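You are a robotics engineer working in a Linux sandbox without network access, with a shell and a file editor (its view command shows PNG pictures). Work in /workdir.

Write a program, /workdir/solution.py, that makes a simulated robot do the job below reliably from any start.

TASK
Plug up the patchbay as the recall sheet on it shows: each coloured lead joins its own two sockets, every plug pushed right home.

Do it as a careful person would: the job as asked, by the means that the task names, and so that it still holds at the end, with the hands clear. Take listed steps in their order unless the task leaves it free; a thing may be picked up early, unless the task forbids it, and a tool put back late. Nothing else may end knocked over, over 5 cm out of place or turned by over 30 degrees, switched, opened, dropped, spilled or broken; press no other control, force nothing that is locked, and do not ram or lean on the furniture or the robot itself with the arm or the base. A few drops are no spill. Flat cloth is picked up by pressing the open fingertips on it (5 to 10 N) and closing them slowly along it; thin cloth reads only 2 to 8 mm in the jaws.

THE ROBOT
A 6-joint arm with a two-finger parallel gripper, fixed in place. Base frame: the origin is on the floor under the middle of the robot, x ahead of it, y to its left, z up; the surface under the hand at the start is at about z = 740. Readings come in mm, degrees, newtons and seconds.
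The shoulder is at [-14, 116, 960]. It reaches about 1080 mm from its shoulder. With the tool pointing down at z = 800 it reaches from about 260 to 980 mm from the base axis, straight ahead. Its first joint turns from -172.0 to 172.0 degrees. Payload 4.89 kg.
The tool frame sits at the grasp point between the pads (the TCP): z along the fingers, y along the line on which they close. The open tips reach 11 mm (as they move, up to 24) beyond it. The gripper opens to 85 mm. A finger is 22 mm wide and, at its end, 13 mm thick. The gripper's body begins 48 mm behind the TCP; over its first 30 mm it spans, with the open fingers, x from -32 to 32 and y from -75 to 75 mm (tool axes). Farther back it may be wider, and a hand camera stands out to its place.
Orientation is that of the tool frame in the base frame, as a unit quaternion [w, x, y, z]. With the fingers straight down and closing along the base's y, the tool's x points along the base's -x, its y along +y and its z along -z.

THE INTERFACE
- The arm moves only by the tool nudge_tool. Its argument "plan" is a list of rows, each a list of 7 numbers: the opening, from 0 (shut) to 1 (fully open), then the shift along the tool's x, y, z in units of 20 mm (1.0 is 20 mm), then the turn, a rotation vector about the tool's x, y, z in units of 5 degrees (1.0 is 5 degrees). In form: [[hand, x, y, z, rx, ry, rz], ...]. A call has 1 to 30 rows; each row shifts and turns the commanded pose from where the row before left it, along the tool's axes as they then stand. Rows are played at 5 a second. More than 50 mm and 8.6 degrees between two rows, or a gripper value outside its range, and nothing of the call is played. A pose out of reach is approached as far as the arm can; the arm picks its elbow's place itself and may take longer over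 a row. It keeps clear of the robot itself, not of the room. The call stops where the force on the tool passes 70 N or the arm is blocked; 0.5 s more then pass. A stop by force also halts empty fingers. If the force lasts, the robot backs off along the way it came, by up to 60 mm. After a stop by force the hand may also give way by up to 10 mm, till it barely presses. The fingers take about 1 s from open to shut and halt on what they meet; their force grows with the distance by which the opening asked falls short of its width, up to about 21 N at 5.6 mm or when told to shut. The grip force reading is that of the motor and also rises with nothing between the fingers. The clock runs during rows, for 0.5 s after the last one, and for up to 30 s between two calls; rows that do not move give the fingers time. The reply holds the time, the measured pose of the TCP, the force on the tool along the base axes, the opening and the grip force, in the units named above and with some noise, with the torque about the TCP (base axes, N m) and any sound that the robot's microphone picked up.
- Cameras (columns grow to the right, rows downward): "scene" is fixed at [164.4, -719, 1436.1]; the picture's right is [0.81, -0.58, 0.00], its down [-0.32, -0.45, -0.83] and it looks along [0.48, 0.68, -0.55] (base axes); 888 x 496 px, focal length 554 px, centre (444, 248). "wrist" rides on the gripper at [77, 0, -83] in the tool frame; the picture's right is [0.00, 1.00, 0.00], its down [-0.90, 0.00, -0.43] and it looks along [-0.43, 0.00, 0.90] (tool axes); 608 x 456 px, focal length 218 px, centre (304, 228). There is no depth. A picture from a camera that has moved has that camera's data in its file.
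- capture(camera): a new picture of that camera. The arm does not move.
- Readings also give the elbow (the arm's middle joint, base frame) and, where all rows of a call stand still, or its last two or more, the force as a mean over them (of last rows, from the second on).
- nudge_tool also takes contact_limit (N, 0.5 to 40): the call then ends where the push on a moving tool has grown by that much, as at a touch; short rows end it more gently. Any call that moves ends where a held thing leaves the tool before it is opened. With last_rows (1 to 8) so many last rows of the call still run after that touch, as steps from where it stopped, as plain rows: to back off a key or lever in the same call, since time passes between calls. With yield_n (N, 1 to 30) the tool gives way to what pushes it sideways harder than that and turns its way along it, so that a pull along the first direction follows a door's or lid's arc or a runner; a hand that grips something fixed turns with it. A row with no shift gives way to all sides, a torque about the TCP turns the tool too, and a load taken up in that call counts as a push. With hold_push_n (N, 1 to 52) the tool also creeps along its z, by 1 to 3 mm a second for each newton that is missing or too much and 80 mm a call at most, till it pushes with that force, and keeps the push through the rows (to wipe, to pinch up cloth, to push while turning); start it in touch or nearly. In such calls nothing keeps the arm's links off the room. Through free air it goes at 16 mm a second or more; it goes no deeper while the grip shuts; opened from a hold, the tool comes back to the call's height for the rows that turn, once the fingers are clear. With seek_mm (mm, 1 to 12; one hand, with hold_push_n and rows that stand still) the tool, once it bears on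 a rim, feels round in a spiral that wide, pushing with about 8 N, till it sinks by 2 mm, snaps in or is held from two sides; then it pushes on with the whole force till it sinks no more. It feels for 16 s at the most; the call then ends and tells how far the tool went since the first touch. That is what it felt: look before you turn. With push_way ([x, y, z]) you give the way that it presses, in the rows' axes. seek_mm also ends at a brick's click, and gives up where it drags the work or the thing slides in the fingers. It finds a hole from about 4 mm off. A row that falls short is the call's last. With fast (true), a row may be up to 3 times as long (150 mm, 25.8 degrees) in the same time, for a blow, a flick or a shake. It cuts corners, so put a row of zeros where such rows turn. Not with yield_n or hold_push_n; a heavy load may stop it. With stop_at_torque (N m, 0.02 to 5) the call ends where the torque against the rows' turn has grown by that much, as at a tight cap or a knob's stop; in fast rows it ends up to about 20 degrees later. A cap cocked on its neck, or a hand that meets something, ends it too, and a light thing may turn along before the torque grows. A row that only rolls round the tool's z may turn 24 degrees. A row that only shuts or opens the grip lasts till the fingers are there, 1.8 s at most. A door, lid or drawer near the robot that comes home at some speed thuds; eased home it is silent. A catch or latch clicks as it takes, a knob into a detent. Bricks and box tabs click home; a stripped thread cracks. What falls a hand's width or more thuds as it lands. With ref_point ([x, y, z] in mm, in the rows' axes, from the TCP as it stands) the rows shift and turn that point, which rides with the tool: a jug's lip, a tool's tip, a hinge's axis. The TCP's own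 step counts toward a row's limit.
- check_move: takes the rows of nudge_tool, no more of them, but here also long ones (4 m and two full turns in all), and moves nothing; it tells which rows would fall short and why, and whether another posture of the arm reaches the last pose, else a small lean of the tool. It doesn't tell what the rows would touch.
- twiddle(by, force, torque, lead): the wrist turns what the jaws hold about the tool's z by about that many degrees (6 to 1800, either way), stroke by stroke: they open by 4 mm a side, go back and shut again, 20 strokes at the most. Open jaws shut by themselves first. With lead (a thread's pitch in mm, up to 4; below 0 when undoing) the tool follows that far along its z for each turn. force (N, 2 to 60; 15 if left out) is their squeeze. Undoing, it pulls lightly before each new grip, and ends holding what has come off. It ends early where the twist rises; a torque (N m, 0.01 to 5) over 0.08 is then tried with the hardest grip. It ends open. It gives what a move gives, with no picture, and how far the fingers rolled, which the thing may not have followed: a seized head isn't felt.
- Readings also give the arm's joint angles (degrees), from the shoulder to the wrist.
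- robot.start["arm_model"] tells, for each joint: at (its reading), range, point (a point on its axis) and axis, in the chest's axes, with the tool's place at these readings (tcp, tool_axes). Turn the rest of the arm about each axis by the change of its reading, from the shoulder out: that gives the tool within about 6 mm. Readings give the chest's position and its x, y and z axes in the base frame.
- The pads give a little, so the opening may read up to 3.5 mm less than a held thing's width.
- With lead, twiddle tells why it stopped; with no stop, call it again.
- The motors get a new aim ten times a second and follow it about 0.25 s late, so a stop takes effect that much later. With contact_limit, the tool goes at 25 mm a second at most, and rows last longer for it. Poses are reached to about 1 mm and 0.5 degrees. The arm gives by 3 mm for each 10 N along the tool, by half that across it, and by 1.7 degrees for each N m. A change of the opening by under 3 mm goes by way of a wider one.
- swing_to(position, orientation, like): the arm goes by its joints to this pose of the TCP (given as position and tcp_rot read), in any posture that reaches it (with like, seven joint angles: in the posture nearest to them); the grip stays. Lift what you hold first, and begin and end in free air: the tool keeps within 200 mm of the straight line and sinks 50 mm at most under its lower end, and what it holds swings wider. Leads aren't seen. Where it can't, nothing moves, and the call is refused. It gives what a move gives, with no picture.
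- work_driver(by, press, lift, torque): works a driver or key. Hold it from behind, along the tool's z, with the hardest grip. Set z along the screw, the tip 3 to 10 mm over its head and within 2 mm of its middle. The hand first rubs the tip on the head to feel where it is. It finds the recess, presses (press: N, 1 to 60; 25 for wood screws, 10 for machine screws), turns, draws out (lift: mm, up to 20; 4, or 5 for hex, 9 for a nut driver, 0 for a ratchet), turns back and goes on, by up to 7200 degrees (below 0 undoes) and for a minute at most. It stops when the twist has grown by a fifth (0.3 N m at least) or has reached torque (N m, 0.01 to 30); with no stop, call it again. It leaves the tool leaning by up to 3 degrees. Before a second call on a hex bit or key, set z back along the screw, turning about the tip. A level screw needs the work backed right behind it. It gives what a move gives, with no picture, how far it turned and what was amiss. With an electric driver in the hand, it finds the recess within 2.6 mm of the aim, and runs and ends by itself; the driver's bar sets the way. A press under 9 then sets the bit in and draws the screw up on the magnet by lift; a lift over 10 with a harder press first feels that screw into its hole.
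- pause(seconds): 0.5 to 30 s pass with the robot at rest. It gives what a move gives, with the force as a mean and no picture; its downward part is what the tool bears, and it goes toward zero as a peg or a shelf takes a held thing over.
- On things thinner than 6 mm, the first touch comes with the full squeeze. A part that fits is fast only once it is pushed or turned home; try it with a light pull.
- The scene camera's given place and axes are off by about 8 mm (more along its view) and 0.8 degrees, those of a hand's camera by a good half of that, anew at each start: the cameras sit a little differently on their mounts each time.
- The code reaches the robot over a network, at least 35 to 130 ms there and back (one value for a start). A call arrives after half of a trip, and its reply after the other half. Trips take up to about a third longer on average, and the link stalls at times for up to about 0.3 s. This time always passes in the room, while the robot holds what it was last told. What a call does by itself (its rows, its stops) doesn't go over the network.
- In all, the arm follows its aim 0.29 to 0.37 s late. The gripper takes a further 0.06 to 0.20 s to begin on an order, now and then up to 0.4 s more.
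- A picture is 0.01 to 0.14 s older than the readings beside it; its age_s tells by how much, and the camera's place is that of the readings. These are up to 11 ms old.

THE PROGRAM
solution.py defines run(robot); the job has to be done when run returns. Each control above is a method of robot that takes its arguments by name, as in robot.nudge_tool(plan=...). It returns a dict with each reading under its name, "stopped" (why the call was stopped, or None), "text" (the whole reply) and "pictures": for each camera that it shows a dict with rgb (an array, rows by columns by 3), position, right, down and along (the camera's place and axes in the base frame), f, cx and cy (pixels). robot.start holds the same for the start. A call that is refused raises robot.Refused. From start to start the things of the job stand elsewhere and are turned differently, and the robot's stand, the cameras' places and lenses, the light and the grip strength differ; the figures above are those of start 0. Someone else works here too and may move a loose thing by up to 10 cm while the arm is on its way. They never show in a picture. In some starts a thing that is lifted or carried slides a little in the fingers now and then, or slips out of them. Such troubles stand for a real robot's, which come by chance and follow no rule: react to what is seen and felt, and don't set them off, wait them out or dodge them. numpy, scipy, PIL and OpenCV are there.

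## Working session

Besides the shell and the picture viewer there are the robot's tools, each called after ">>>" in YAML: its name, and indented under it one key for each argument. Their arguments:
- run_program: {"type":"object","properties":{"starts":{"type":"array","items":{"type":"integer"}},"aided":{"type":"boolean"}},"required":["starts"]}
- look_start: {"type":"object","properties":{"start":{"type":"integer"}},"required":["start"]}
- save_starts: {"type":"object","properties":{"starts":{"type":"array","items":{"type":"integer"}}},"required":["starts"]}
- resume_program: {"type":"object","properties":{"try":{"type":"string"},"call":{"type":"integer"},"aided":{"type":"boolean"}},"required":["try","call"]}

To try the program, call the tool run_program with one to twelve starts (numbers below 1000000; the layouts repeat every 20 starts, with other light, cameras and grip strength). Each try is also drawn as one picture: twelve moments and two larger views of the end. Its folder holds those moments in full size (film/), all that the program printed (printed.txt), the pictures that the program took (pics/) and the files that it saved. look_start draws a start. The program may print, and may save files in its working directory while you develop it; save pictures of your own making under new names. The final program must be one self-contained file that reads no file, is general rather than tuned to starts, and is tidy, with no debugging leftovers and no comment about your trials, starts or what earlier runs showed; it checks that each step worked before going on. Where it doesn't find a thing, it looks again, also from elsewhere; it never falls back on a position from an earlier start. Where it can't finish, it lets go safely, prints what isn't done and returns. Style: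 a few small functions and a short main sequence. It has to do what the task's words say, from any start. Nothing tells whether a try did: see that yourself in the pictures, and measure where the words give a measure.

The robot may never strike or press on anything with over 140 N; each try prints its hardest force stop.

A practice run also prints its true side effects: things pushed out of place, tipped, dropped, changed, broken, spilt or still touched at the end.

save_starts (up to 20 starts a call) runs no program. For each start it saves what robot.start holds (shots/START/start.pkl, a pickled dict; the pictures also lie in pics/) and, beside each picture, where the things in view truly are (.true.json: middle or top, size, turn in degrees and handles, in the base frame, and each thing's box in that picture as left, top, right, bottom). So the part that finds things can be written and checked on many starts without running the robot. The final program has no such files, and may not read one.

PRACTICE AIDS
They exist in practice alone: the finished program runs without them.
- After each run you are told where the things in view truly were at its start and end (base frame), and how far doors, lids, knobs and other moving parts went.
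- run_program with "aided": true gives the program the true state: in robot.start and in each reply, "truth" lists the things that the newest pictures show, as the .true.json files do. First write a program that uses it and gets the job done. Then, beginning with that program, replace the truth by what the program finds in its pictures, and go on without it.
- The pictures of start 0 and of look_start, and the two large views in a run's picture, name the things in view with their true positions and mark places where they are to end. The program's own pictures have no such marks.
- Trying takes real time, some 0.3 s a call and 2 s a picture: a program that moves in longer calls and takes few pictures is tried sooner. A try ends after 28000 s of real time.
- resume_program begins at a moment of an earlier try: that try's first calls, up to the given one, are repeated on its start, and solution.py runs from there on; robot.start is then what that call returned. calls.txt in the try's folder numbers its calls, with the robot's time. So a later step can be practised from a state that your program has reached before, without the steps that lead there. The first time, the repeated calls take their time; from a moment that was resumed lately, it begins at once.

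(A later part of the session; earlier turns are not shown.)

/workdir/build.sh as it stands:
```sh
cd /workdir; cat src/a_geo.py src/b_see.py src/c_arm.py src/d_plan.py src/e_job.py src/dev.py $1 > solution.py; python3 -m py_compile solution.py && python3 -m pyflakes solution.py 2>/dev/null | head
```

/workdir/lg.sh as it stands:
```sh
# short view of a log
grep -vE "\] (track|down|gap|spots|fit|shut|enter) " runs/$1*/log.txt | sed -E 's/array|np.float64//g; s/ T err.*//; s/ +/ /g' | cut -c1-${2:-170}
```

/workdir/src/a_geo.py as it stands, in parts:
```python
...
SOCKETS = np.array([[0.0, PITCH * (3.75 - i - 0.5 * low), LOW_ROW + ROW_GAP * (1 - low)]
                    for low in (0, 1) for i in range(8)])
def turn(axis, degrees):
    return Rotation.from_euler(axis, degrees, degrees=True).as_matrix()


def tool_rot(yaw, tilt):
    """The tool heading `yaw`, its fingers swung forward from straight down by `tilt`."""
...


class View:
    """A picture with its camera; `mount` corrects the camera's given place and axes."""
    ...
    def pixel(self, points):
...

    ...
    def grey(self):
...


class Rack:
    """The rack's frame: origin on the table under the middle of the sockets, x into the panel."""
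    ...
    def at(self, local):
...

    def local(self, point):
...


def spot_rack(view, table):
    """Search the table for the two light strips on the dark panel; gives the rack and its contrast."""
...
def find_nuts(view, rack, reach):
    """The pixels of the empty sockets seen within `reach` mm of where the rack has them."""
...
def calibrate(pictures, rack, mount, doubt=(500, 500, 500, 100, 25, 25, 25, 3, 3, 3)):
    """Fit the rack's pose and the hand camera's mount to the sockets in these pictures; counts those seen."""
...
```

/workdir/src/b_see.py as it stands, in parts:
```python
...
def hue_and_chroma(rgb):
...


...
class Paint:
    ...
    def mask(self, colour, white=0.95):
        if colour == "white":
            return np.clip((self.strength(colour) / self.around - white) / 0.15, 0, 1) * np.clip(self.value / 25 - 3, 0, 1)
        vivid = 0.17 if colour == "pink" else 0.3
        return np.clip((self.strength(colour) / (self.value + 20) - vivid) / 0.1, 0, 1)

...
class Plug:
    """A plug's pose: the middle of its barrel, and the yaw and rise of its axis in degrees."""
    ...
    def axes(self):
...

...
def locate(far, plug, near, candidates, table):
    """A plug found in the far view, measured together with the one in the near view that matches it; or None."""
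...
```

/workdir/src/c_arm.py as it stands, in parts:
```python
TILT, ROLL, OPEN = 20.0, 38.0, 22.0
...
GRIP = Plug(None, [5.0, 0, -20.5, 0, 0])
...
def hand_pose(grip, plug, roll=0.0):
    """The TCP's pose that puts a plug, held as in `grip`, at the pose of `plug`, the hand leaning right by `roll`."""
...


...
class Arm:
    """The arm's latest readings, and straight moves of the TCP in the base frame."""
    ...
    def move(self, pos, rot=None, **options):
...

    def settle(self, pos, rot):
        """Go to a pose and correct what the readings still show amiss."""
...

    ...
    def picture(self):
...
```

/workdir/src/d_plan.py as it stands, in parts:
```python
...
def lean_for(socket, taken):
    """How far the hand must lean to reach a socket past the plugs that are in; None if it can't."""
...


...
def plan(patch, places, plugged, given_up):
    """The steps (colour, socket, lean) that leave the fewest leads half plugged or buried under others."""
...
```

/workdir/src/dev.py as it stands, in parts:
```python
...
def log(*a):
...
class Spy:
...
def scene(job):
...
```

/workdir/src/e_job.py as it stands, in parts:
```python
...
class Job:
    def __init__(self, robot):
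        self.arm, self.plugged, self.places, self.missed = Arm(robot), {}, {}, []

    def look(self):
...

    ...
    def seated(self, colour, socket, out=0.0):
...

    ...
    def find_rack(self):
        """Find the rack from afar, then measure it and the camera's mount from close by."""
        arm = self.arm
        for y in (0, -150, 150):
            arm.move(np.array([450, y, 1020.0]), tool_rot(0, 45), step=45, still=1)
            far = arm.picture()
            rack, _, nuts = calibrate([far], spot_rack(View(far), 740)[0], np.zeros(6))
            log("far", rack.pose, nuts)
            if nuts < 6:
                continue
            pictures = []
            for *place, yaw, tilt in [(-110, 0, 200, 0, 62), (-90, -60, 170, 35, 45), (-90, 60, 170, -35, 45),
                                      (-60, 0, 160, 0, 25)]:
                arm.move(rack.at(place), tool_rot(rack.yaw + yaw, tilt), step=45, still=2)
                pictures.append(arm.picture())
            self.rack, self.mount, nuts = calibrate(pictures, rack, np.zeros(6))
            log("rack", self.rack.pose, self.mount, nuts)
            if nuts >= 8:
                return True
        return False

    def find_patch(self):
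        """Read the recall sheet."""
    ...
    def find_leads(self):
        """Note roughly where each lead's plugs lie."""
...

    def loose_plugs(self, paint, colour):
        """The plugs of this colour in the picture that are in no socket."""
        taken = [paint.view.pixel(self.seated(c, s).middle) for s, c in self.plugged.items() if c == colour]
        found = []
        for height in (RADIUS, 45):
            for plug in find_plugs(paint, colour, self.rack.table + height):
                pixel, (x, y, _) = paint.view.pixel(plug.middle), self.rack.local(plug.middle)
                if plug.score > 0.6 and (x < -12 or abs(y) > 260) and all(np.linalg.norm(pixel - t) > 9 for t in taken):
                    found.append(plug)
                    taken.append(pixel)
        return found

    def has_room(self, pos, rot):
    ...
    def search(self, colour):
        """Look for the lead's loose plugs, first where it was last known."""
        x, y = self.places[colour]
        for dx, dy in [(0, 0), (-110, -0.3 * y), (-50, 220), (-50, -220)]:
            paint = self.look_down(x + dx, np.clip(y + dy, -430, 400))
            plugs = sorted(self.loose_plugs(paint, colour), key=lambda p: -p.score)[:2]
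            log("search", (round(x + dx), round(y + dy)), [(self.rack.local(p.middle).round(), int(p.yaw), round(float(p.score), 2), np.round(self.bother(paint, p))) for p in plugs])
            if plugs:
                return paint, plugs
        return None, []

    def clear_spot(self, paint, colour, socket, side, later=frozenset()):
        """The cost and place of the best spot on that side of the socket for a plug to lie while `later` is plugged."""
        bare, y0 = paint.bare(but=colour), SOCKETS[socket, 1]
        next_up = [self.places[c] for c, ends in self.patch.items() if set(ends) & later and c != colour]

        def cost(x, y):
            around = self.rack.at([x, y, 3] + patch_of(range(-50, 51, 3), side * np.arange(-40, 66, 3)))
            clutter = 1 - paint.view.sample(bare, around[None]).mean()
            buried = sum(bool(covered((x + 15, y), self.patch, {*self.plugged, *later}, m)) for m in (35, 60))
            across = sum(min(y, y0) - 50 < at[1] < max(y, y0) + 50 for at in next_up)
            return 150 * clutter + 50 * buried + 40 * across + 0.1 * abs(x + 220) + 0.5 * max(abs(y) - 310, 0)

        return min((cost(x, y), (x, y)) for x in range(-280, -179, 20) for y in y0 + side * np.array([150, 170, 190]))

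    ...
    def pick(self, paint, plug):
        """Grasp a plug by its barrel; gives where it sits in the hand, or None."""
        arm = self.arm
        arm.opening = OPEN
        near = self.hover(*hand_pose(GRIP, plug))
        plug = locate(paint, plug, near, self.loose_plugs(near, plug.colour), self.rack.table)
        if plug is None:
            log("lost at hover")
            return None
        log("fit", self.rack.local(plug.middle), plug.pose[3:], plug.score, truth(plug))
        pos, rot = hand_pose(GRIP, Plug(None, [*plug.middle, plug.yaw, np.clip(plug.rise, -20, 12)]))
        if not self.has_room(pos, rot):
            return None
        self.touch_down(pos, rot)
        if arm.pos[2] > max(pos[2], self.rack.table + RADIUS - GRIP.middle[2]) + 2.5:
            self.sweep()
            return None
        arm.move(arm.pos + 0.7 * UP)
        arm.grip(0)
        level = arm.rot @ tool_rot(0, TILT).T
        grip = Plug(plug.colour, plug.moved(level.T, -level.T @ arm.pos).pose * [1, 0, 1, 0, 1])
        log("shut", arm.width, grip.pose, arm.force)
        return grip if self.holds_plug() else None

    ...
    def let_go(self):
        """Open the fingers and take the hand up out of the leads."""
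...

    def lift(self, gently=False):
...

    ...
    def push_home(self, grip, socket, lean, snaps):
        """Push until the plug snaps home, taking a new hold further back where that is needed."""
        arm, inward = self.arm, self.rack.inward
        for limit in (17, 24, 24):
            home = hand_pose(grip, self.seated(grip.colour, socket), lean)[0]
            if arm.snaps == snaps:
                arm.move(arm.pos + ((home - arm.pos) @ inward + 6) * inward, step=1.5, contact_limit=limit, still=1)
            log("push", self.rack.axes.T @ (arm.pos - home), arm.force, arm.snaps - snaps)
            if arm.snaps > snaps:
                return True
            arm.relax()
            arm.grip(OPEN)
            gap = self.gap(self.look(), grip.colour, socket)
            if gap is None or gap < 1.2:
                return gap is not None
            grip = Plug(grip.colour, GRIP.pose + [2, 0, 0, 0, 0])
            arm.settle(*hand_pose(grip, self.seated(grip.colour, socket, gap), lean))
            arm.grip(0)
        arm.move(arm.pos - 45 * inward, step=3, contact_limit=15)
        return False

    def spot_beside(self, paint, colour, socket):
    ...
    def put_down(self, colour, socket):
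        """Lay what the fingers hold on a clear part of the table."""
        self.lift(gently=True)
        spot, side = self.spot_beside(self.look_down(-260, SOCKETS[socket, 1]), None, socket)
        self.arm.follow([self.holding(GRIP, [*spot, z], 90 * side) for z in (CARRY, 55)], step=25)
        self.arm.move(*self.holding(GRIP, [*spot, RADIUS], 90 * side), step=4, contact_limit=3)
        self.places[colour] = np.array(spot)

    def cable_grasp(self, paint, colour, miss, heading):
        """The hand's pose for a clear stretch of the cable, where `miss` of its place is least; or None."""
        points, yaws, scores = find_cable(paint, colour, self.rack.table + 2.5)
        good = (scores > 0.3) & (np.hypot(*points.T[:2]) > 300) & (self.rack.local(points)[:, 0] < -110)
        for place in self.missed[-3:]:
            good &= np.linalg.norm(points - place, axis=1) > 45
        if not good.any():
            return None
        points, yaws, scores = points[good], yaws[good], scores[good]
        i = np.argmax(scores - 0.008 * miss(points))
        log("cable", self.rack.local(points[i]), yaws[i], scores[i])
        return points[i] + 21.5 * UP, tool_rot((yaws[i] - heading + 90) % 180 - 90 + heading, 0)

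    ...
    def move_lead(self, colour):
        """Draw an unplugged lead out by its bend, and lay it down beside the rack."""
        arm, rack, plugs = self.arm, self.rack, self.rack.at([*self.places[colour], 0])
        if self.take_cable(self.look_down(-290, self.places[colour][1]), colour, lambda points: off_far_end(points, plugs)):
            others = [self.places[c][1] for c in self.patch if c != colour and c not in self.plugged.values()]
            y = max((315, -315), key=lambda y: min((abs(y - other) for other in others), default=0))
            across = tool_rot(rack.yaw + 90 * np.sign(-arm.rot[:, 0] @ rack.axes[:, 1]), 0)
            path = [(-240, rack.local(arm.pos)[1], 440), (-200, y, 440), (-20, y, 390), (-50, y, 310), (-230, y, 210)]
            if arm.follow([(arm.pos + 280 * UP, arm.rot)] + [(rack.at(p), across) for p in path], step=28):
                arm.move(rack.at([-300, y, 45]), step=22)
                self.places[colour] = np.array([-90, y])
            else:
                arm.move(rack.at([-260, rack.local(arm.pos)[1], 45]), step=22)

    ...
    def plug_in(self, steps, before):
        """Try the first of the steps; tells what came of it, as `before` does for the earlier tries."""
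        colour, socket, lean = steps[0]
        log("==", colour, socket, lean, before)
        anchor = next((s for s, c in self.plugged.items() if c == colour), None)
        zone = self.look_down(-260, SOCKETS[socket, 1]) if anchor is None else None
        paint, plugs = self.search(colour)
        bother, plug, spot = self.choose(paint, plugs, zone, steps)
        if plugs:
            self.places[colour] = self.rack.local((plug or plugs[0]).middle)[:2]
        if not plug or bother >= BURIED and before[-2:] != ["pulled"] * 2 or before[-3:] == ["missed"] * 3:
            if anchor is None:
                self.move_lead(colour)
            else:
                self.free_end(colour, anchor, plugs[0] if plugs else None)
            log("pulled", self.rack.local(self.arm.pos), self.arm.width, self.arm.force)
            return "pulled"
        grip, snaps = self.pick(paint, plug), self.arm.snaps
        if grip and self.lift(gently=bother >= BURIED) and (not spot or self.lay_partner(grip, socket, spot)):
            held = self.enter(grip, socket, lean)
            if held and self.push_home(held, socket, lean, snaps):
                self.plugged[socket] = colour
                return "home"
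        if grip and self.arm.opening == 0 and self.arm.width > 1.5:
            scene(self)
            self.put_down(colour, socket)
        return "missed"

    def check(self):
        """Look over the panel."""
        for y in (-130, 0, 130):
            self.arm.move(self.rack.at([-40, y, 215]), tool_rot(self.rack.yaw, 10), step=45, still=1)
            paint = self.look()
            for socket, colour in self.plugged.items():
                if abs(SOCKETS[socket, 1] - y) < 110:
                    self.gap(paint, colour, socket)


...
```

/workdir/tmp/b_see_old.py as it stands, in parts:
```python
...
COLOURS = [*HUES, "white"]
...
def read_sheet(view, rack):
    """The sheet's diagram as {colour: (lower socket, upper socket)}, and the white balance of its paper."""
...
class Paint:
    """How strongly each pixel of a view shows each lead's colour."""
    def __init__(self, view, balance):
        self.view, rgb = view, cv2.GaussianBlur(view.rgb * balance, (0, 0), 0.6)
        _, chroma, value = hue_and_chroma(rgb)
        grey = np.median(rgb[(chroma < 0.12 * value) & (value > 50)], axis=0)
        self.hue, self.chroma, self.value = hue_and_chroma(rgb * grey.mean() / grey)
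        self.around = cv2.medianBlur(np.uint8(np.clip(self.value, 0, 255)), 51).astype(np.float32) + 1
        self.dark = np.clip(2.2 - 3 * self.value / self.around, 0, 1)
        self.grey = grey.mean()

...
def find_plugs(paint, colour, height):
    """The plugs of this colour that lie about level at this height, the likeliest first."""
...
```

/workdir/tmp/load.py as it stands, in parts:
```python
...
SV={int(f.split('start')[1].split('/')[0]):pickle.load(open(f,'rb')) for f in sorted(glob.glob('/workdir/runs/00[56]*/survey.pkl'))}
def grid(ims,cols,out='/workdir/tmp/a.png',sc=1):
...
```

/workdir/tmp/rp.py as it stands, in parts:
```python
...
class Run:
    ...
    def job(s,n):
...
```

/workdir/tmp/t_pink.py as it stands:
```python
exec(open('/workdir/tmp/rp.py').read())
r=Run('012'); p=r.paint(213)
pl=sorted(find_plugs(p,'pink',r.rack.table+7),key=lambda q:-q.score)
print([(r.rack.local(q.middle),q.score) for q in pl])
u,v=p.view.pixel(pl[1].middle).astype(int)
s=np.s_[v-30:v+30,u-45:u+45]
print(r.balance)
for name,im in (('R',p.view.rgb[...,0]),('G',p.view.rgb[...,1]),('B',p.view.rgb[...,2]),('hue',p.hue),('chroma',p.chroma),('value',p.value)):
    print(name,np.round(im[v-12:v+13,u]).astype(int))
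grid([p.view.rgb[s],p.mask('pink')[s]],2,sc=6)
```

```bash
cd /workdir && python3 - <<'E'
exec(open('/workdir/tmp/load.py').read())
from collections import Counter
print(Counter(t['name'] for k in SV for n in ('top0','top1','top2','top3') for t in SV[k][n]['truth']))
E
cat > tmp/t_det.py <<'E'
import sys
exec(open('/workdir/tmp/load.py').read())
if len(sys.argv)>1: exec(open(sys.argv[1]).read())
from multiprocessing import Pool
def one(k):
    s=SV[k]; rack=Rack(s['rack']); mount=s['mount']
    pic=lambda n: s[n]['pic']
    patch,bal=read_sheet(View(pic('sheet'),mount),rack)
    out=[]
    for n in ['top0','top1','top2','top3']:
        p=Paint(View(pic(n),mount),bal)
        for c in COLOURS:
            for q in find_plugs(p,c,rack.table+7): out.append((k,n,c,*rack.local(q.middle)[:2].round(),round(float(q.score),2)))
    return out
with Pool(2) as P: R=sum(P.map(one,list(SV)),[])
pickle.dump(R,open('/workdir/tmp/det_%s.pkl'%('old' if len(sys.argv)>1 else 'new'),'wb'))
E
python3 tmp/t_det.py tmp/b_see_old.py; python3 tmp/t_det.py; python3 - <<'E'
import pickle,numpy as np
A,B=[pickle.load(open('/workdir/tmp/det_%s.pkl'%n,'rb')) for n in('old','new')]
def m(r,L): return max([q[5] for q in L if q[:3]==r[:3] and np.hypot(q[3]-r[3],q[4]-r[4])<8],default=0)
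for r in B:
    if abs(m(r,A)-r[5])>0.08 and r[5]>0.5: print('new',r[:3],int(r[3]),int(r[4]),m(r,A),'->',r[5])
for r in A:
    if m(r,B)<r[5]-0.08 and r[5]>0.5: print('old',r[:3],int(r[3]),int(r[4]),r[5],'->',m(r,B))
E
```

```text
Counter({'green jack plug': 96, 'red jack plug': 96, 'white jack plug': 96, 'yellow jack plug': 96, 'blue jack plug': 96, 'green patch lead': 48, 'red patch lead': 48, 'white patch lead': 48, 'yellow patch lead': 48, 'blue patch lead': 48, 'pink patch lead': 48})
new (9, 'top2', 'pink') -165 -115 0 -> 0.69
new (9, 'top2', 'pink') -139 -79 0.51 -> 0.68
new (22, 'top3', 'pink') -136 -176 0.81 -> 0.93
new (39, 'top2', 'pink') -206 -158 0 -> 0.77
new (39, 'top2', 'pink') -190 -113 0.48 -> 0.73
```

```bash
cd /workdir && cat > tmp/t4.py <<'E'
exec(open('/workdir/tmp/load.py').read())
ims=[]
for k,n,xy in [(9,'top2',(-152,-97)),(39,'top2',(-198,-135))]:
    s=SV[k]; rack=Rack(s['rack']); mount=s['mount']
    patch,bal=read_sheet(View(s['sheet']['pic'],mount),rack)
    p=Paint(View(s[n]['pic'],mount),bal)
    u,v=p.view.pixel(rack.at([*xy,7])).astype(int)
    sl=np.s_[v-40:v+40,u-45:u+45]
    ims+=[p.view.rgb[sl],np.repeat(np.uint8(p.mask('pink')[sl]*255)[...,None],3,2),np.repeat(np.uint8(np.clip(p.chroma/(p.value+20),0,0.5)[sl]*500)[...,None],3,2)]
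grid(ims,3,sc=4)
E
python3 tmp/t4.py
```

```text
(no output)
```

View /workdir/tmp/a.png

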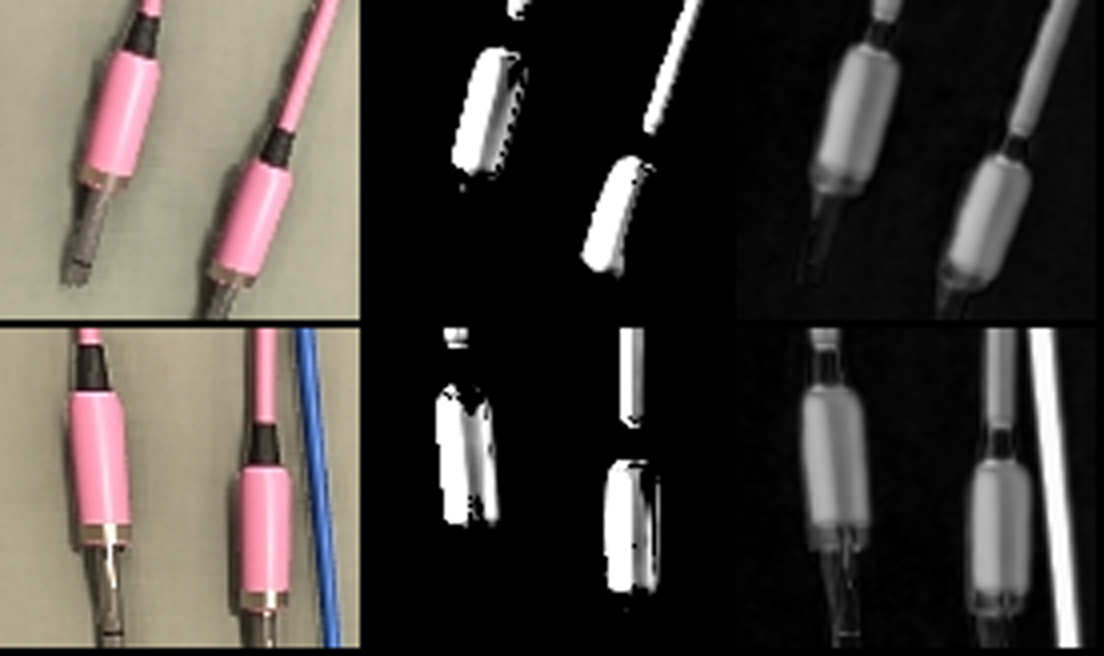

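```bash
cd /workdir && python3 - <<'E'
s=open('tmp/b_see_old.py').read()
old="""        self.hue, self.chroma, self.value = hue_and_chroma(rgb * grey.mean() / grey)
"""
new="""        rgb *= grey.mean() / grey
        _, self.chroma, self.value = hue_and_chroma(rgb)
        self.hue = hue_and_chroma(np.where(view.rgb > 248, 285, rgb))[0]  # a clipped channel is brighter than it reads
"""
assert old in s
s=s.replace(old,new).replace('0.17 if colour == "pink"','0.12 if colour == "pink"')
open('src/b_see.py','w').write(s)
E
python3 tmp/t_pink.py | head -1; python3 tmp/t4.py; python3 tmp/t_det.py; cat > tmp/cmpdet.py <<'E'
import pickle,numpy as np
A,B=[pickle.load(open('/workdir/tmp/det_%s.pkl'%n,'rb')) for n in('old','new')]
def m(r,L): return max([q[5] for q in L if q[:3]==r[:3] and np.hypot(q[3]-r[3],q[4]-r[4])<8],default=0)
for r in B:
    if abs(m(r,A)-r[5])>0.08 and r[5]>0.5: print('new',r[:3],int(r[3]),int(r[4]),m(r,A),'->',r[5])
for r in A:
    if m(r,B)<r[5]-0.08 and r[5]>0.5: print('old',r[:3],int(r[3]),int(r[4]),r[5],'->',m(r,B))
E
python3 tmp/cmpdet.py
```

```text
[(array([-269.13, -145.72,    7.  ]), np.float32(0.8798948)), (array([25.87, 41.07,  7.  ]), np.float32(0.5408123)), (array([-4.16, 49.99,  7.  ]), np.float32(0.53164184)), (array([-16.15,  46.96,   7.  ]), np.float32(0.44392017))]
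new (9, 'top2', 'pink') -139 -77 0.51 -> 0.95
new (9, 'top2', 'pink') -165 -115 0 -> 0.93
new (9, 'top3', 'pink') -165 -114 0.69 -> 0.94
new (9, 'top3', 'pink') -138 -77 0.83 -> 0.91
new (22, 'top3', 'pink') -118 -131 0.88 -> 0.98
new (22, 'top3', 'pink') -136 -176 0.81 -> 0.98
new (26, 'top1', 'yellow') -162 -19 0.94 -> 0.83
new (26, 'top2', 'yellow') -165 -66 0.99 -> 0.8
new (27, 'top3', 'yellow') -149 -28 1.0 -> 0.89
new (37, 'top1', 'pink') -186 -145 0 -> 0.53
new (39, 'top2', 'pink') -190 -113 0.48 -> 0.97
new (39, 'top2', 'pink') -206 -158 0 -> 0.91
new (39, 'top3', 'pink') -191 -113 0.75 -> 0.95
new (39, 'top3', 'pink') -205 -158 0.67 -> 0.9
old (26, 'top1', 'yellow') -162 -22 0.94 -> 0.83
old (26, 'top2', 'yellow') -167 -66 0.99 -> 0.8
old (27, 'top3', 'yellow') -149 -31 1.0 -> 0.89
```

View /workdir/tmp/a.png

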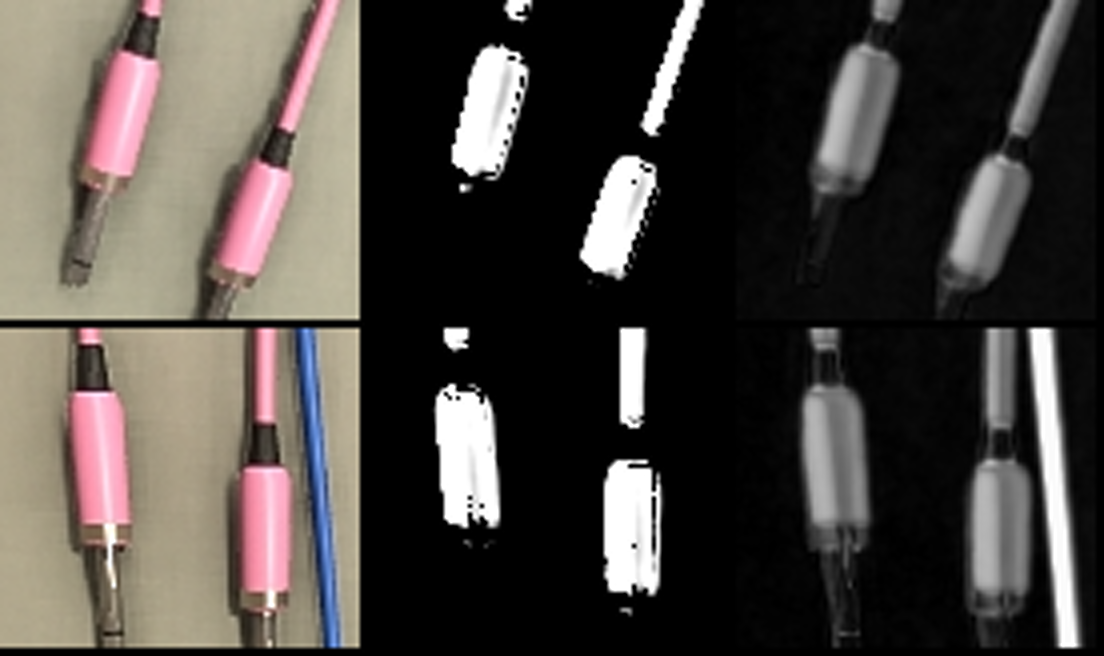

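```bash
cd /workdir && python3 - <<'E'
s=open('tmp/b_see_old.py').read()
old="""        self.hue, self.chroma, self.value = hue_and_chroma(rgb * grey.mean() / grey)
"""
new="""        hue, self.chroma, self.value = hue_and_chroma(rgb * grey.mean() / grey)
        glare = cv2.dilate(view.rgb[..., 0], None) > 245
        self.hue = np.where(glare & (hue > 270), np.maximum(hue, 320), hue)  # over-exposed pink reads as purple
"""
assert old in s
s=s.replace(old,new).replace('0.17 if colour == "pink"','0.12 if colour == "pink"')
open('src/b_see.py','w').write(s)
E
python3 tmp/t_pink.py | head -1; python3 tmp/t4.py; python3 tmp/t_det.py; python3 tmp/cmpdet.py
```

```text
[(array([-269.13, -145.72,    7.  ]), np.float32(0.8798948)), (array([25.87, 41.07,  7.  ]), np.float32(0.5408123)), (array([-4.16, 49.99,  7.  ]), np.float32(0.53164184)), (array([-16.15,  46.96,   7.  ]), np.float32(0.44392017))]
new (9, 'top2', 'pink') -139 -76 0.51 -> 0.97
new (9, 'top2', 'pink') -165 -113 0 -> 0.94
new (9, 'top3', 'pink') -165 -113 0.69 -> 0.98
new (9, 'top3', 'pink') -138 -77 0.83 -> 0.97
new (22, 'top3', 'pink') -118 -131 0.88 -> 0.99
new (22, 'top3', 'pink') -136 -176 0.81 -> 0.98
new (37, 'top1', 'pink') -186 -145 0 -> 0.53
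new (39, 'top2', 'pink') -190 -113 0.48 -> 0.99
new (39, 'top2', 'pink') -205 -158 0 -> 0.96
new (39, 'top3', 'pink') -189 -112 0.75 -> 0.98
new (39, 'top3', 'pink') -205 -155 0.67 -> 0.95
```

```bash
cd /workdir && cat > tmp/t5.py <<'E'
exec(open('/workdir/tmp/load.py').read())
B=pickle.load(open('/workdir/tmp/det_new.pkl','rb'))
res={c:[] for c in COLOURS}
for k in SV:
    s=SV[k]; rack=Rack(s['rack'])
    for c in COLOURS:
        L=sorted([r for r in B if r[0]==k and r[2]==c],key=lambda r:-r[5]); P=[]
        for r in L:
            if all(np.hypot(r[3]-p[0],r[4]-p[1])>15 for p in P) and len(P)<2: P.append(r[3:5])
        for r in L:
            if all(np.hypot(r[3]-p[0],r[4]-p[1])>15 for p in P) and r[5]>0.55: print('false',r)
        for n in ['top0','top1','top2','top3']:
            v=View(s[n]['pic'],s['mount'])
            for p in P:
                w=rack.at([*p,7]); uv=v.pixel(w)
                if not(25<uv[0]<583 and 25<uv[1]<290) or np.linalg.norm(w-v.eye)>1.5*(v.eye[2]-w[2]): continue
                sc=max([r[5] for r in L if r[1]==n and np.hypot(r[3]-p[0],r[4]-p[1])<10],default=0)
                res[c].append(sc)
                if sc<0.7: print('low',k,n,c,p,sc,uv.round())
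for c in res: print(c,len(res[c]),np.percentile(res[c],[0,5,25,50]).round(2))
E
python3 tmp/t5.py | sed 's/np.float64//g'
```

```text
false (9, 'top0', 'white', (33.0), (198.0), 0.56)
low 9 top1 white ((-80.0), (188.0)) 0.69 [370. 202.]
false (22, 'top0', 'yellow', (-170.0), (14.0), 0.71)
false (22, 'top2', 'white', (33.0), (-218.0), 0.6)
low 22 top2 white ((-189.0), (117.0)) 0.65 [521. 106.]
low 22 top2 white ((-196.0), (144.0)) 0.64 [551.  98.]
false (24, 'top2', 'white', (33.0), (-217.0), 0.61)
low 26 top2 white ((-176.0), (44.0)) 0.61 [444. 115.]
low 26 top2 white ((-207.0), (80.0)) 0.65 [490.  81.]
false (27, 'top0', 'white', (109.0), (581.0), 0.57)
false (27, 'top0', 'white', (80.0), (556.0), 0.57)
low 27 top2 white ((-130.0), (53.0)) 0.68 [437. 153.]
low 27 top2 white ((-144.0), (101.0)) 0.65 [483. 141.]
false (37, 'top2', 'white', (32.0), (-217.0), 0.62)
false (39, 'top3', 'white', (-9.0), (-262.0), 0.57)
low 39 top1 white ((-164.0), (205.0)) 0.66 [388. 132.]
low 39 top2 white ((-152.0), (175.0)) 0.46 [544. 139.]
red 48 [0.9  0.95 0.97 0.99]
orange 48 [0.79 0.91 0.96 0.98]
yellow 65 [0.91 0.95 0.98 0.99]
green 43 [0.85 0.87 0.92 0.95]
blue 62 [0.89 0.92 0.96 0.98]
purple 43 [0.88 0.91 0.95 0.97]
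pink 66 [0.87 0.91 0.95 0.98]
white 63 [0.46 0.65 0.82 0.91]
```

```bash
cd /workdir && cat > tmp/t4.py <<'E'
exec(open('/workdir/tmp/load.py').read())
ims=[]
for k,n,xy in [(9,'top1',(-80,188)),(22,'top2',(-192,130)),(39,'top1',(-160,190)),(26,'top2',(-190,60))]:
    s=SV[k]; rack=Rack(s['rack']); mount=s['mount']
    patch,bal=read_sheet(View(s['sheet']['pic'],mount),rack)
    p=Paint(View(s[n]['pic'],mount),bal)
    u,v=p.view.pixel(rack.at([*xy,7])).astype(int)
    sl=np.s_[v-45:v+45,u-45:u+45]
    ims+=[p.view.rgb[sl],np.repeat(np.uint8(p.mask('white')[sl]*255)[...,None],3,2)]
grid(ims,4,sc=3)
E
python3 tmp/t4.py
```

```text
(no output)
```

View /workdir/tmp/a.png

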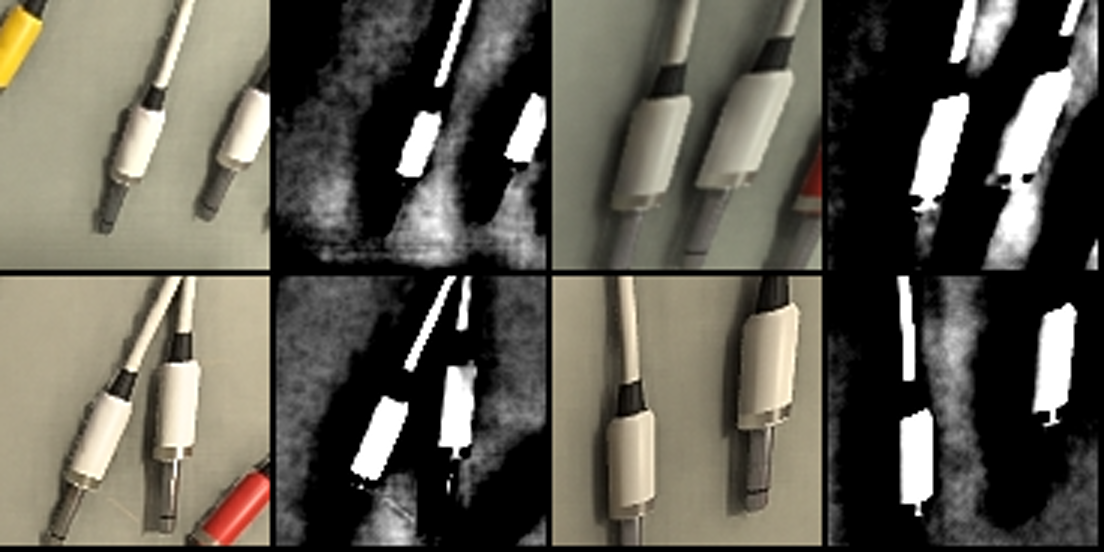

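```bash
cd /workdir && python3 - <<'E'
import json,glob
f=sorted(glob.glob('shots/*/pics/*scene*.true.json'))[0]
J=json.load(open(f))
J=J if isinstance(J,list) else J.get('things',J)
for t in J: 
    if 'jack plug' not in t['name']: print({k:v for k,v in t.items() if k!='box'})
E
grep track runs/013*/log.txt | cut -c1-70; grep -E "gap" runs/013*/log.txt | cut -d']' -f2 | tr '\n' ';'
```

```text
{'name': 'green patch lead', 'centre': [644.0, 296.0, 743.0], 'corners': [[555.0, 304.0, 743.0], [557.0, 272.0, 743.0], [758.0, 287.0, 747.0], [737.0, 329.0, 747.0]], 'top_z': 747.0}
{'name': 'red patch lead', 'centre': [574.0, 190.0, 743.0], 'corners': [[484.0, 198.0, 743.0], [487.0, 166.0, 743.0], [671.0, 174.0, 747.0], [684.0, 219.0, 747.0]], 'top_z': 747.0}
{'name': 'white patch lead', 'centre': [580.0, 95.0, 743.0], 'corners': [[490.0, 93.0, 743.0], [688.0, 58.0, 747.0], [679.0, 104.0, 747.0], [496.0, 125.0, 743.0]], 'top_z': 747.0}
{'name': 'yellow patch lead', 'centre': [587.0, 7.0, 743.0], 'corners': [[497.0, 2.0, 743.0], [679.0, -29.0, 747.0], [701.0, 12.0, 747.0], [501.0, 34.0, 743.0]], 'top_z': 747.0}
{'name': 'blue patch lead', 'centre': [573.0, -94.0, 743.0], 'corners': [[483.0, -91.0, 743.0], [679.0, -136.0, 747.0], [672.0, -89.0, 747.0], [490.0, -60.0, 743.0]], 'top_z': 747.0}
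{'name': 'pink patch lead', 'centre': [593.0, -206.0, 743.0], 'corners': [[504.0, -217.0, 743.0], [687.0, -237.0, 747.0], [706.0, -195.0, 747.0], [505.0, -184.0, 743.0]], 'top_z': 747.0}
[31 55 73] track [ 0.   0.2 -0.  -0. ] 6
[50 91 120] track [-0.1 -0.1  0.   0.1] 10
[73 134 171] track [-0.2  0.5 -0.  -0. ] 4
[98 176 235] track [ 0.2 -0.5  0.  -0. ] 7
[122 221 314] track [ 0.5 -0.1  0.  -0. ] 1
[140 255 375] track [-0.3  0.   0.   0. ] 5
[162 296 446] track [-0.1 -0.1  0.  -0. ] 6
[203 377 597] track [0. 0. 0. 0.] 5
[222 413 666] track [-0.3  0.1 -0.   0. ] 7
[241 448 740] track [-0.1  0.3 -0.  -0. ] 4
[265 493 814] track [ 0.3 -0.3 -0.  -0. ] 3
[304 574 956] track [0. 0. 0. 0.] 1
[323 611 1047] track [ 0.6 -0.   0.  -0.1] 4
[340 643 1126] track [0.4 0.  0.  0. ] 1
[362 685 1219] track [-0.1  0.2  0.  -0. ] 2
[381 722 1316] track [-0.4 -0.3 -0.  -0. ] 1
 gap 8 8.11 0.87; gap 12 0.84 0.33; gap 5 -0.02 0.73; gap 13 0.59 0.73; gap 14 0.59 1.00; gap 7 0.58 1.00; gap 15 0.92 0.80; gap 6 0.67 0.87; gap 2 0.92 1.00; gap 10 1.29 0.80; gap 11 -0.10 0.67; gap 12 0.36 0.67; gap 3 0.98 1.00; gap 5 -0.02 0.67; gap 13 0.98 0.40; gap 4 0.57 1.00; gap 9 0.93 1.00; gap 2 1.04 1.00; gap 8 1.09 1.00; gap 1 1.27 1.00; gap 10 1.15 0.80; gap 0 0.83 1.00; gap 3 1.48 0.93;
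```

```bash
cd /workdir && sed -n '/== green 8/,/== green 1/p' runs/013*/log.txt | cut -c1-200; grep -E "\] (push|enter)" runs/012*/log.txt | cut -c1-70 | paste - - | cut -c1-140
```

```text
[58 106 144] == green 8 0.00 []
[62 111 148] search (-39, 435) [(array([-36., 456.,   7.]), -28, 0.83, np.float64(16.0)), (array([-40., 409.,   7.]), -28, 0.78, np.float64(20.0))]
[62 111 148] spots {1: (np.float64(4.5), (-220, np.float64(319.0))), -1: (np.float32(20.711956), (-220, np.float64(-21.0)))} -> (np.float64(24.42768983456657), (-220, np.float64(319.0)))
[64 114 151] fit [-39.  410.1   7. ] [-24.4  -1.1] 0.97 T err [-0.4 -0.2 -1. ] yaw -0.4 tilt 90
[66 119 153] down [-0.4 -0.  -0.5] [ 0.  -0.4 -0.5]
[68 121 155] shut 14.10 [  5.1  -0.  -21.1  -0.   -0. ] [-0.4 -0.6  0.4]
[73 134 171] track [-0.2  0.5 -0.  -0. ] 4
[73 134 171] grip [  5.1  -0.  -21.1  -0.   -0. ] [  5.3  -0.  -20.1   0.    1.4] 1.00 14.10 T err [ 0.7 -0.5 -0.1] yaw 0.1 tilt 91
[77 141 181] enter [-21.2  -0.1  -0.1] [ 0.5 -0.9 -0.3]
[78 144 187] push [-7.  -0.7 -0.3] [ 4.2  0.  -0.8] 0
[81 147 192] gap 8 8.11 0.87
[84 152 198] push [ 0.  -0.2  0.2] [-19.1  -1.    3.1] 1
[87 157 203] == green 1 0.00 []
[35 63 78] enter [-19.6  -0.2   0.6] [ 0.6 -0.1  0.2]	[36 68 86] push [ 1.  -0.1 -0.2] [-0.7  0.3 -0.3] 1
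[52 98 133] enter [-20.8   0.6   0.7] [-2.   2.  -0.1]	[53 103 143] push [-0.1 -0.2  0.2] [-1.1 -0.4 -0.2] 1
[72 138 198] enter [-20.6  -0.    0.3] [-0.8 -0.7  0.3]	[73 142 208] push [ 1.9  0.  -0.3] [-14.4   2.5   0.8] 1
[89 172 258] enter [-20.5  -0.1  -0.7] [-0.1 -1.8 -0.7]	[90 176 269] push [-0.1  0.  -0.1] [-1.2  0.1 -1. ] 1
[110 214 326] enter [-19.9  -0.5  -0.5] [-1.4  2.8  1.3]	[111 218 339] push [ 0.4 -0.8 -0.3] [-1.3  1.6 -0.4] 1
[129 250 396] enter [-20.6  -0.4   0.6] [-1.8 -0.8  0.5]	[130 254 406] push [-0.9 -0.3  0.7] [-0.2  0.6  0.5] 1
[152 292 467] enter [-20.6  -0.    0.1] [-0.5  3.  -0.5]	[153 296 480] push [ 2.2 -0.4 -0.6] [-15.5   3.8   0.8] 1
[191 371 599] enter [-20.9  -0.   -0.5] [-1. -2.  1.]	[192 375 615] push [ 1.1  0.3 -0.2] [-0.3 -2.1 -0.8] 1
[208 405 674] enter [-20.4  -0.2   0.5] [-2.5 -0.7  2.8]	[209 409 683] push [-0.4  0.2  0.6] [-0.6 -1.2 -0.8] 1
[226 438 723] enter [-20.9  -0.    0.9] [-0.4 -1.   0. ]	[227 443 734] push [ 0.3 -0.1  0.7] [-0.2  0.4 -1.1] 1
[247 480 782] enter [-19.8  -0.1  -0.7] [-2.2  0.6  3. ]	[248 484 793] push [ 1.3  0.1 -0.4] [-16.1   1.5   4.4] 1
[285 560 882] enter [-21.7   0.    0.6] [-1.4  0.2  2.3]	[286 564 892] push [-1.1  0.2  1.1] [-0.5  0.3  0.6] 1
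[304 598 944] enter [-20.9  -0.1  -0.1] [-2.5 -1.3  1.7]	[305 602 955] push [-0.5  0.3  0.6] [-0.7 -1.   1.5] 1
[322 631 1003] enter [-19.8  -0.   -0.2] [-1.8  1.8 -1. ]	[323 636 1014] push [ 0.6 -0.3  0.3] [-17.2   3.1   1.7] 1
[344 676 1069] enter [-20.4  -0.8   0.9] [-0.5 -0.1 -0.8]	[345 680 1084] push [ 1.   0.  -0.1] [-1.3  0.  -0.8] 1
[363 713 1154] enter [-20.6  -0.3   0.5] [-1.2 -0.6 -0.9]	[364 718 1167] push [-0.4  0.3  0.4] [-1.3 -2.2 -1.2] 1
```

```bash
cd /workdir && cat > tmp/t6.py <<'E'
exec(open('/workdir/tmp/rp.py').read())
for name in ('012','013'):
    r=Run(name); out=[]
    for l in r.lines:
        if '] search' in l:
            n=int(l[1:].split()[0]); j=r.job(n); v=View(r.pic(n),r.mount)
            nuts=find_nuts(v,r.rack,4); nuts10=find_nuts(v,Rack(r.rack.pose+[30,17,0,0]),4)
            e=r.rack.local(v.eye)
            out.append('%d:(%d,%d) %d/%d f%d m%d'%(n,e[0],e[1],len(nuts),16-len(j.plugged),len(set(nuts)&set(j.plugged)),len(nuts10)))
    print('; '.join(out))
E
python3 tmp/t6.py
```

```text
20:(-140,159) 15/16 f0 m0; 40:(-311,306) 11/15 f0 m0; 59:(-142,359) 4/14 f0 m0; 78:(-271,318) 9/13 f0 m0; 96:(-182,250) 8/12 f0 m0; 115:(-270,251) 9/11 f0 m0; 136:(-142,-116) 10/10 f0 m0; 160:(-190,61) 8/9 f0 m0; 176:(-141,314) 2/9 f0 m0; 196:(-330,127) 5/8 f0 m0; 213:(-269,-141) 2/7 f0 m0; 215:(-380,-96) 3/7 f0 m0; 233:(-166,-323) 6/6 f0 m0; 255:(-169,-20) 5/5 f0 m0; 271:(-139,316) 0/5 f0 m0; 290:(-331,44) 2/4 f0 m0; 309:(-266,-264) 1/3 f0 m0; 330:(-153,-222) 2/2 f0 m0; 349:(-328,-46) 0/1 f0 m0
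20:(-131,236) 9/16 f0 m0; 41:(-300,299) 11/15 f0 m0; 62:(-131,394) 3/14 f0 m0; 89:(-261,314) 8/13 f0 m0; 110:(-251,227) 9/12 f0 m0; 131:(-261,-111) 6/11 f0 m0; 151:(-170,-117) 9/10 f0 m0; 173:(-131,93) 8/9 f0 m0; 175:(-238,64) 7/9 f0 m0; 191:(-132,310) 1/9 f0 m0; 213:(-261,-235) 4/8 f0 m0; 232:(-262,-141) 2/7 f0 m0; 254:(-186,-318) 6/6 f0 m0; 274:(-150,0) 4/5 f0 m0; 276:(-260,0) 3/5 f0 m0; 292:(-133,310) 0/5 f0 m0; 314:(-323,-297) 1/4 f0 m0; 331:(-262,-287) 0/3 f0 m0; 351:(-179,-209) 2/2 f0 m0; 372:(-322,-49) 0/1 f0 m0
```

```bash
cd /workdir && cp -r src src_old2 && python3 - <<'E'
s=open('src/e_job.py').read()
def rep(a,b):
    global s
    assert s.count(a)==1,(s.count(a),a)
    s=s.replace(a,b)
rep("""        self.arm, self.plugged, self.places, self.missed = Arm(robot), {}, {}, []
""","""        self.arm, self.mount = Arm(robot), np.zeros(6)
        self.plugged, self.places, self.missed = {}, {}, []
""")
rep("""        arm = self.arm
        for y in (0, -150, 150):
            arm.move(np.array([450, y, 1020.0]), tool_rot(0, 45), step=45, still=1)
            far = arm.picture()
            rack, _, nuts = calibrate([far], spot_rack(View(far), 740)[0], np.zeros(6))
            log("far", rack.pose, nuts)
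            if nuts < 6:
                continue
""","""        arm, enough = self.arm, 0.4 * (len(SOCKETS) - len(self.plugged))
        for y in (0, -150, 150):
            arm.move(np.array([450, y, 1020.0]), tool_rot(0, 45), step=45, still=1)
            far = arm.picture()
            rack, _, nuts = calibrate([far], spot_rack(View(far, self.mount), 740)[0], self.mount)
            log("far", rack.pose, nuts)
            if nuts < enough:
                continue
""")
rep("""            self.rack, self.mount, nuts = calibrate(pictures, rack, np.zeros(6))
            log("rack", self.rack.pose, self.mount, nuts)
            if nuts >= 8:
                return True
""","""            rack, mount, nuts = calibrate(pictures, rack, self.mount)
            log("rack", rack.pose, mount, nuts)
            if nuts >= enough:
                self.rack, self.mount = rack, mount
                return True
""")
rep("""    def loose_plugs(self, paint, colour):""","""    def as_expected(self, paint):
        \"\"\"Whether the rack stands where it did and its plugs are still in; takes note of what has changed.\"\"\"
        nuts, y = set(find_nuts(paint.view, self.rack, 4)), self.rack.local(paint.view.eye)[1]
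        if not nuts and sum(s not in self.plugged and abs(at[1] - y) < 150 for s, at in enumerate(SOCKETS)) > 3:
            log("RACK GONE")
            return not self.find_rack()
        came_out = nuts & set(self.plugged)
        for socket in came_out:
            log("CAME OUT", socket)
            self.places[self.plugged.pop(socket)] = np.array([-120, SOCKETS[socket, 1]])
        return not came_out

    def loose_plugs(self, paint, colour):""")
rep("""                if plug.score > 0.6 and (x < -12 or abs(y) > 260) and all(np.linalg.norm(pixel - t) > 9 for t in taken):
                    found.append(plug)
                    taken.append(pixel)
        return found
""","""                if plug.score > 0.55 and (x < -12 or abs(y) > 270) and all(np.linalg.norm(pixel - t) > 9 for t in taken):
                    found.append(plug)
                    taken.append(pixel)
        return sorted(found, key=lambda plug: -plug.score)
""")
rep("""            plugs = sorted(self.loose_plugs(paint, colour), key=lambda p: -p.score)[:2]
""","""            plugs = self.loose_plugs(paint, colour)[:2]
            plugs = [p for p in plugs if p.score > min(0.7, plugs[0].score - 0.15) and not self.failed_at(p.middle, 2)]
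""")
rep("""    def clear_spot(""","""    def failed_at(self, place, times, within=15):
        \"\"\"Whether that many of the latest grasps near this place found nothing to hold.\"\"\"
        return sum(np.linalg.norm(place - at, axis=-1) < within for at in self.missed[-4:]) >= times

    def clear_spot(""")
rep("""        for place in self.missed[-3:]:
            good &= np.linalg.norm(points - place, axis=1) > 45
""","""        good &= np.logical_not(self.failed_at(points, 1, within=45))
""")
rep("""        plug = locate(paint, plug, near, self.loose_plugs(near, plug.colour), self.rack.table)
        if plug is None:
            log("lost at hover")
            return None
""","""        rough, plug = plug, locate(paint, plug, near, self.loose_plugs(near, plug.colour), self.rack.table)
        if plug is None:
            log("lost at hover")
            self.missed.append(rough.middle)
            return None
""")
rep("""            across = tool_rot(rack.yaw + 90 * np.sign(-arm.rot[:, 0] @ rack.axes[:, 1]), 0)
""","""            dx, dy, _ = rack.local(plugs) - rack.local(arm.pos)
            rot = turn("z", np.clip(-np.degrees(np.arctan2(dy, dx)), -60, 60)) @ arm.rot
""")
rep("[(rack.at(p), across) for p in path]","[(rack.at(p), rot) for p in path]")
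# push_home split
rep("""            grip = Plug(grip.colour, GRIP.pose + [2, 0, 0, 0, 0])
            arm.settle(*hand_pose(grip, self.seated(grip.colour, socket, gap), lean))
            arm.grip(0)
        arm.move(arm.pos - 45 * inward, step=3, contact_limit=15)
        return False
""","""            grip = self.regrip(grip.colour, socket, gap, lean)
        arm.move(arm.pos - 45 * inward, step=3, contact_limit=15)
        return False

    def regrip(self, colour, socket, gap, lean):
        \"\"\"Take hold of a plug that stands out of its socket.\"\"\"
        grip = Plug(colour, GRIP.pose + [2, 0, 0, 0, 0])
        self.arm.settle(*hand_pose(grip, self.seated(colour, socket, gap), lean))
        self.arm.grip(0)
        return grip
""")
rep("""        paint, plugs = self.search(colour)
        bother, plug, spot""","""        paint, plugs = self.search(colour)
        if not self.as_expected(paint):
            return "changed"
        bother, plug, spot""")
rep("""            if plugs:
                return paint, plugs
        return None, []
""","""            if plugs:
                break
        return paint, plugs
""")
rep("""        if grip and self.arm.opening == 0 and self.arm.width > 1.5:
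            scene(self)
            self.put_down(colour, socket)
        return "missed"
""","""        if grip and self.arm.opening == 0:
            scene(self)
            self.put_down(colour, socket)
        return "missed"
""")
rep("""        \"\"\"Lay what the fingers hold on a clear part of the table.\"\"\"
        self.lift(gently=True)
""","""        \"\"\"Lay what the fingers still hold on a clear part of the table.\"\"\"
        self.arm.grip(0)
        if self.arm.width < 1.5:
            self.places[colour] = self.rack.local(self.arm.pos)[:2]
            return
        self.lift(gently=True)
""")
a=s.index("    def check(self):"); 
s=s[:a]+'''    def inspect(self):
        """Look along the panel; gives how far each plug that is seen stands out of its socket."""
        gaps = {}
        for y in (-130, 0, 130):
            self.arm.move(self.rack.at([-40, y, 215]), tool_rot(self.rack.yaw, 10), step=45, still=1)
            paint = self.look()
            self.as_expected(paint)
            for socket, colour in self.plugged.items():
                if abs(SOCKETS[socket, 1] - y) < 110 and (gap := self.gap(paint, colour, socket)) is not None:
                    gaps[socket] = min(gap, gaps.get(socket, gap))
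        return gaps

    def press_again(self, socket, gap):
        """Push home a plug that has crept out of its socket."""
        colour, lean = self.plugged[socket], lean_for(socket, self.plugged)
        if lean is not None:
            pos, rot = hand_pose(GRIP, self.seated(colour, socket, gap), lean)
            self.arm.opening = OPEN
            self.arm.move(pos - 150 * rot[:, 2], rot)
            self.arm.move(pos - 10 * rot[:, 2], step=5, contact_limit=6)
            if not self.push_home(self.regrip(colour, socket, gap, lean), socket, lean, self.arm.snaps):
                self.put_down(self.plugged.pop(socket), socket)
            self.let_go()

    def plug_all(self):
        """Plug whatever can be reached, trying each socket several times if need be."""
        tries = [[] for _ in SOCKETS]
        while steps := plan(self.patch, self.places, self.plugged, {s for s, made in enumerate(tries) if len(made) >= 7}):
            socket = steps[0][1]
            tries[socket].append(self.plug_in(steps, tries[socket]))
            self.let_go()
        print("plugged", len(self.plugged), "tries", {s: t for s, t in enumerate(tries) if t != ["home"]})


def run(robot):
    job = Job(Spy(robot))
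    if not (job.find_rack() and job.find_patch()):
        print("Nothing is plugged: the patchbay or its recall sheet was not found.")
        return
    job.find_leads()
    proud = {}
    for _ in range(3):
        for socket, gap in proud.items():
            job.press_again(socket, gap)
        job.plug_all()
        proud = {socket: gap for socket, gap in job.inspect().items() if gap > 3}
        undone = [c for c, ends in job.patch.items() if any(s in proud or s not in job.plugged for s in ends)]
        if not undone:
            break
    job.arm.move(job.rack.at([-250, 0, 350]))
    print("Not plugged right home: " + ", ".join(undone) if undone else "Every lead is plugged as the sheet shows.")
'''
open('src/e_job.py','w').write(s)
E
sh build.sh; grep -n "failed_at" src/e_job.py
```

```text
115:            plugs = [p for p in plugs if p.score > min(0.7, plugs[0].score - 0.15) and not self.failed_at(p.middle, 2)]
121:    def failed_at(self, place, times, within=15):
310:        good &= np.logical_not(self.failed_at(points, 1, within=45))
```

```bash
cd /workdir && python3 - <<'E'
s=open('src/e_job.py').read()
s=s.replace("""                    gaps[socket] = min(gap, gaps.get(socket, gap))
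        return gaps
""","""                    gaps[socket] = min(gap, gaps.get(socket, gap))
        return {socket: gap for socket, gap in gaps.items() if socket in self.plugged}
""")
open('src/e_job.py','w').write(s)
E
sh build.sh
```

```text
(no output)
```

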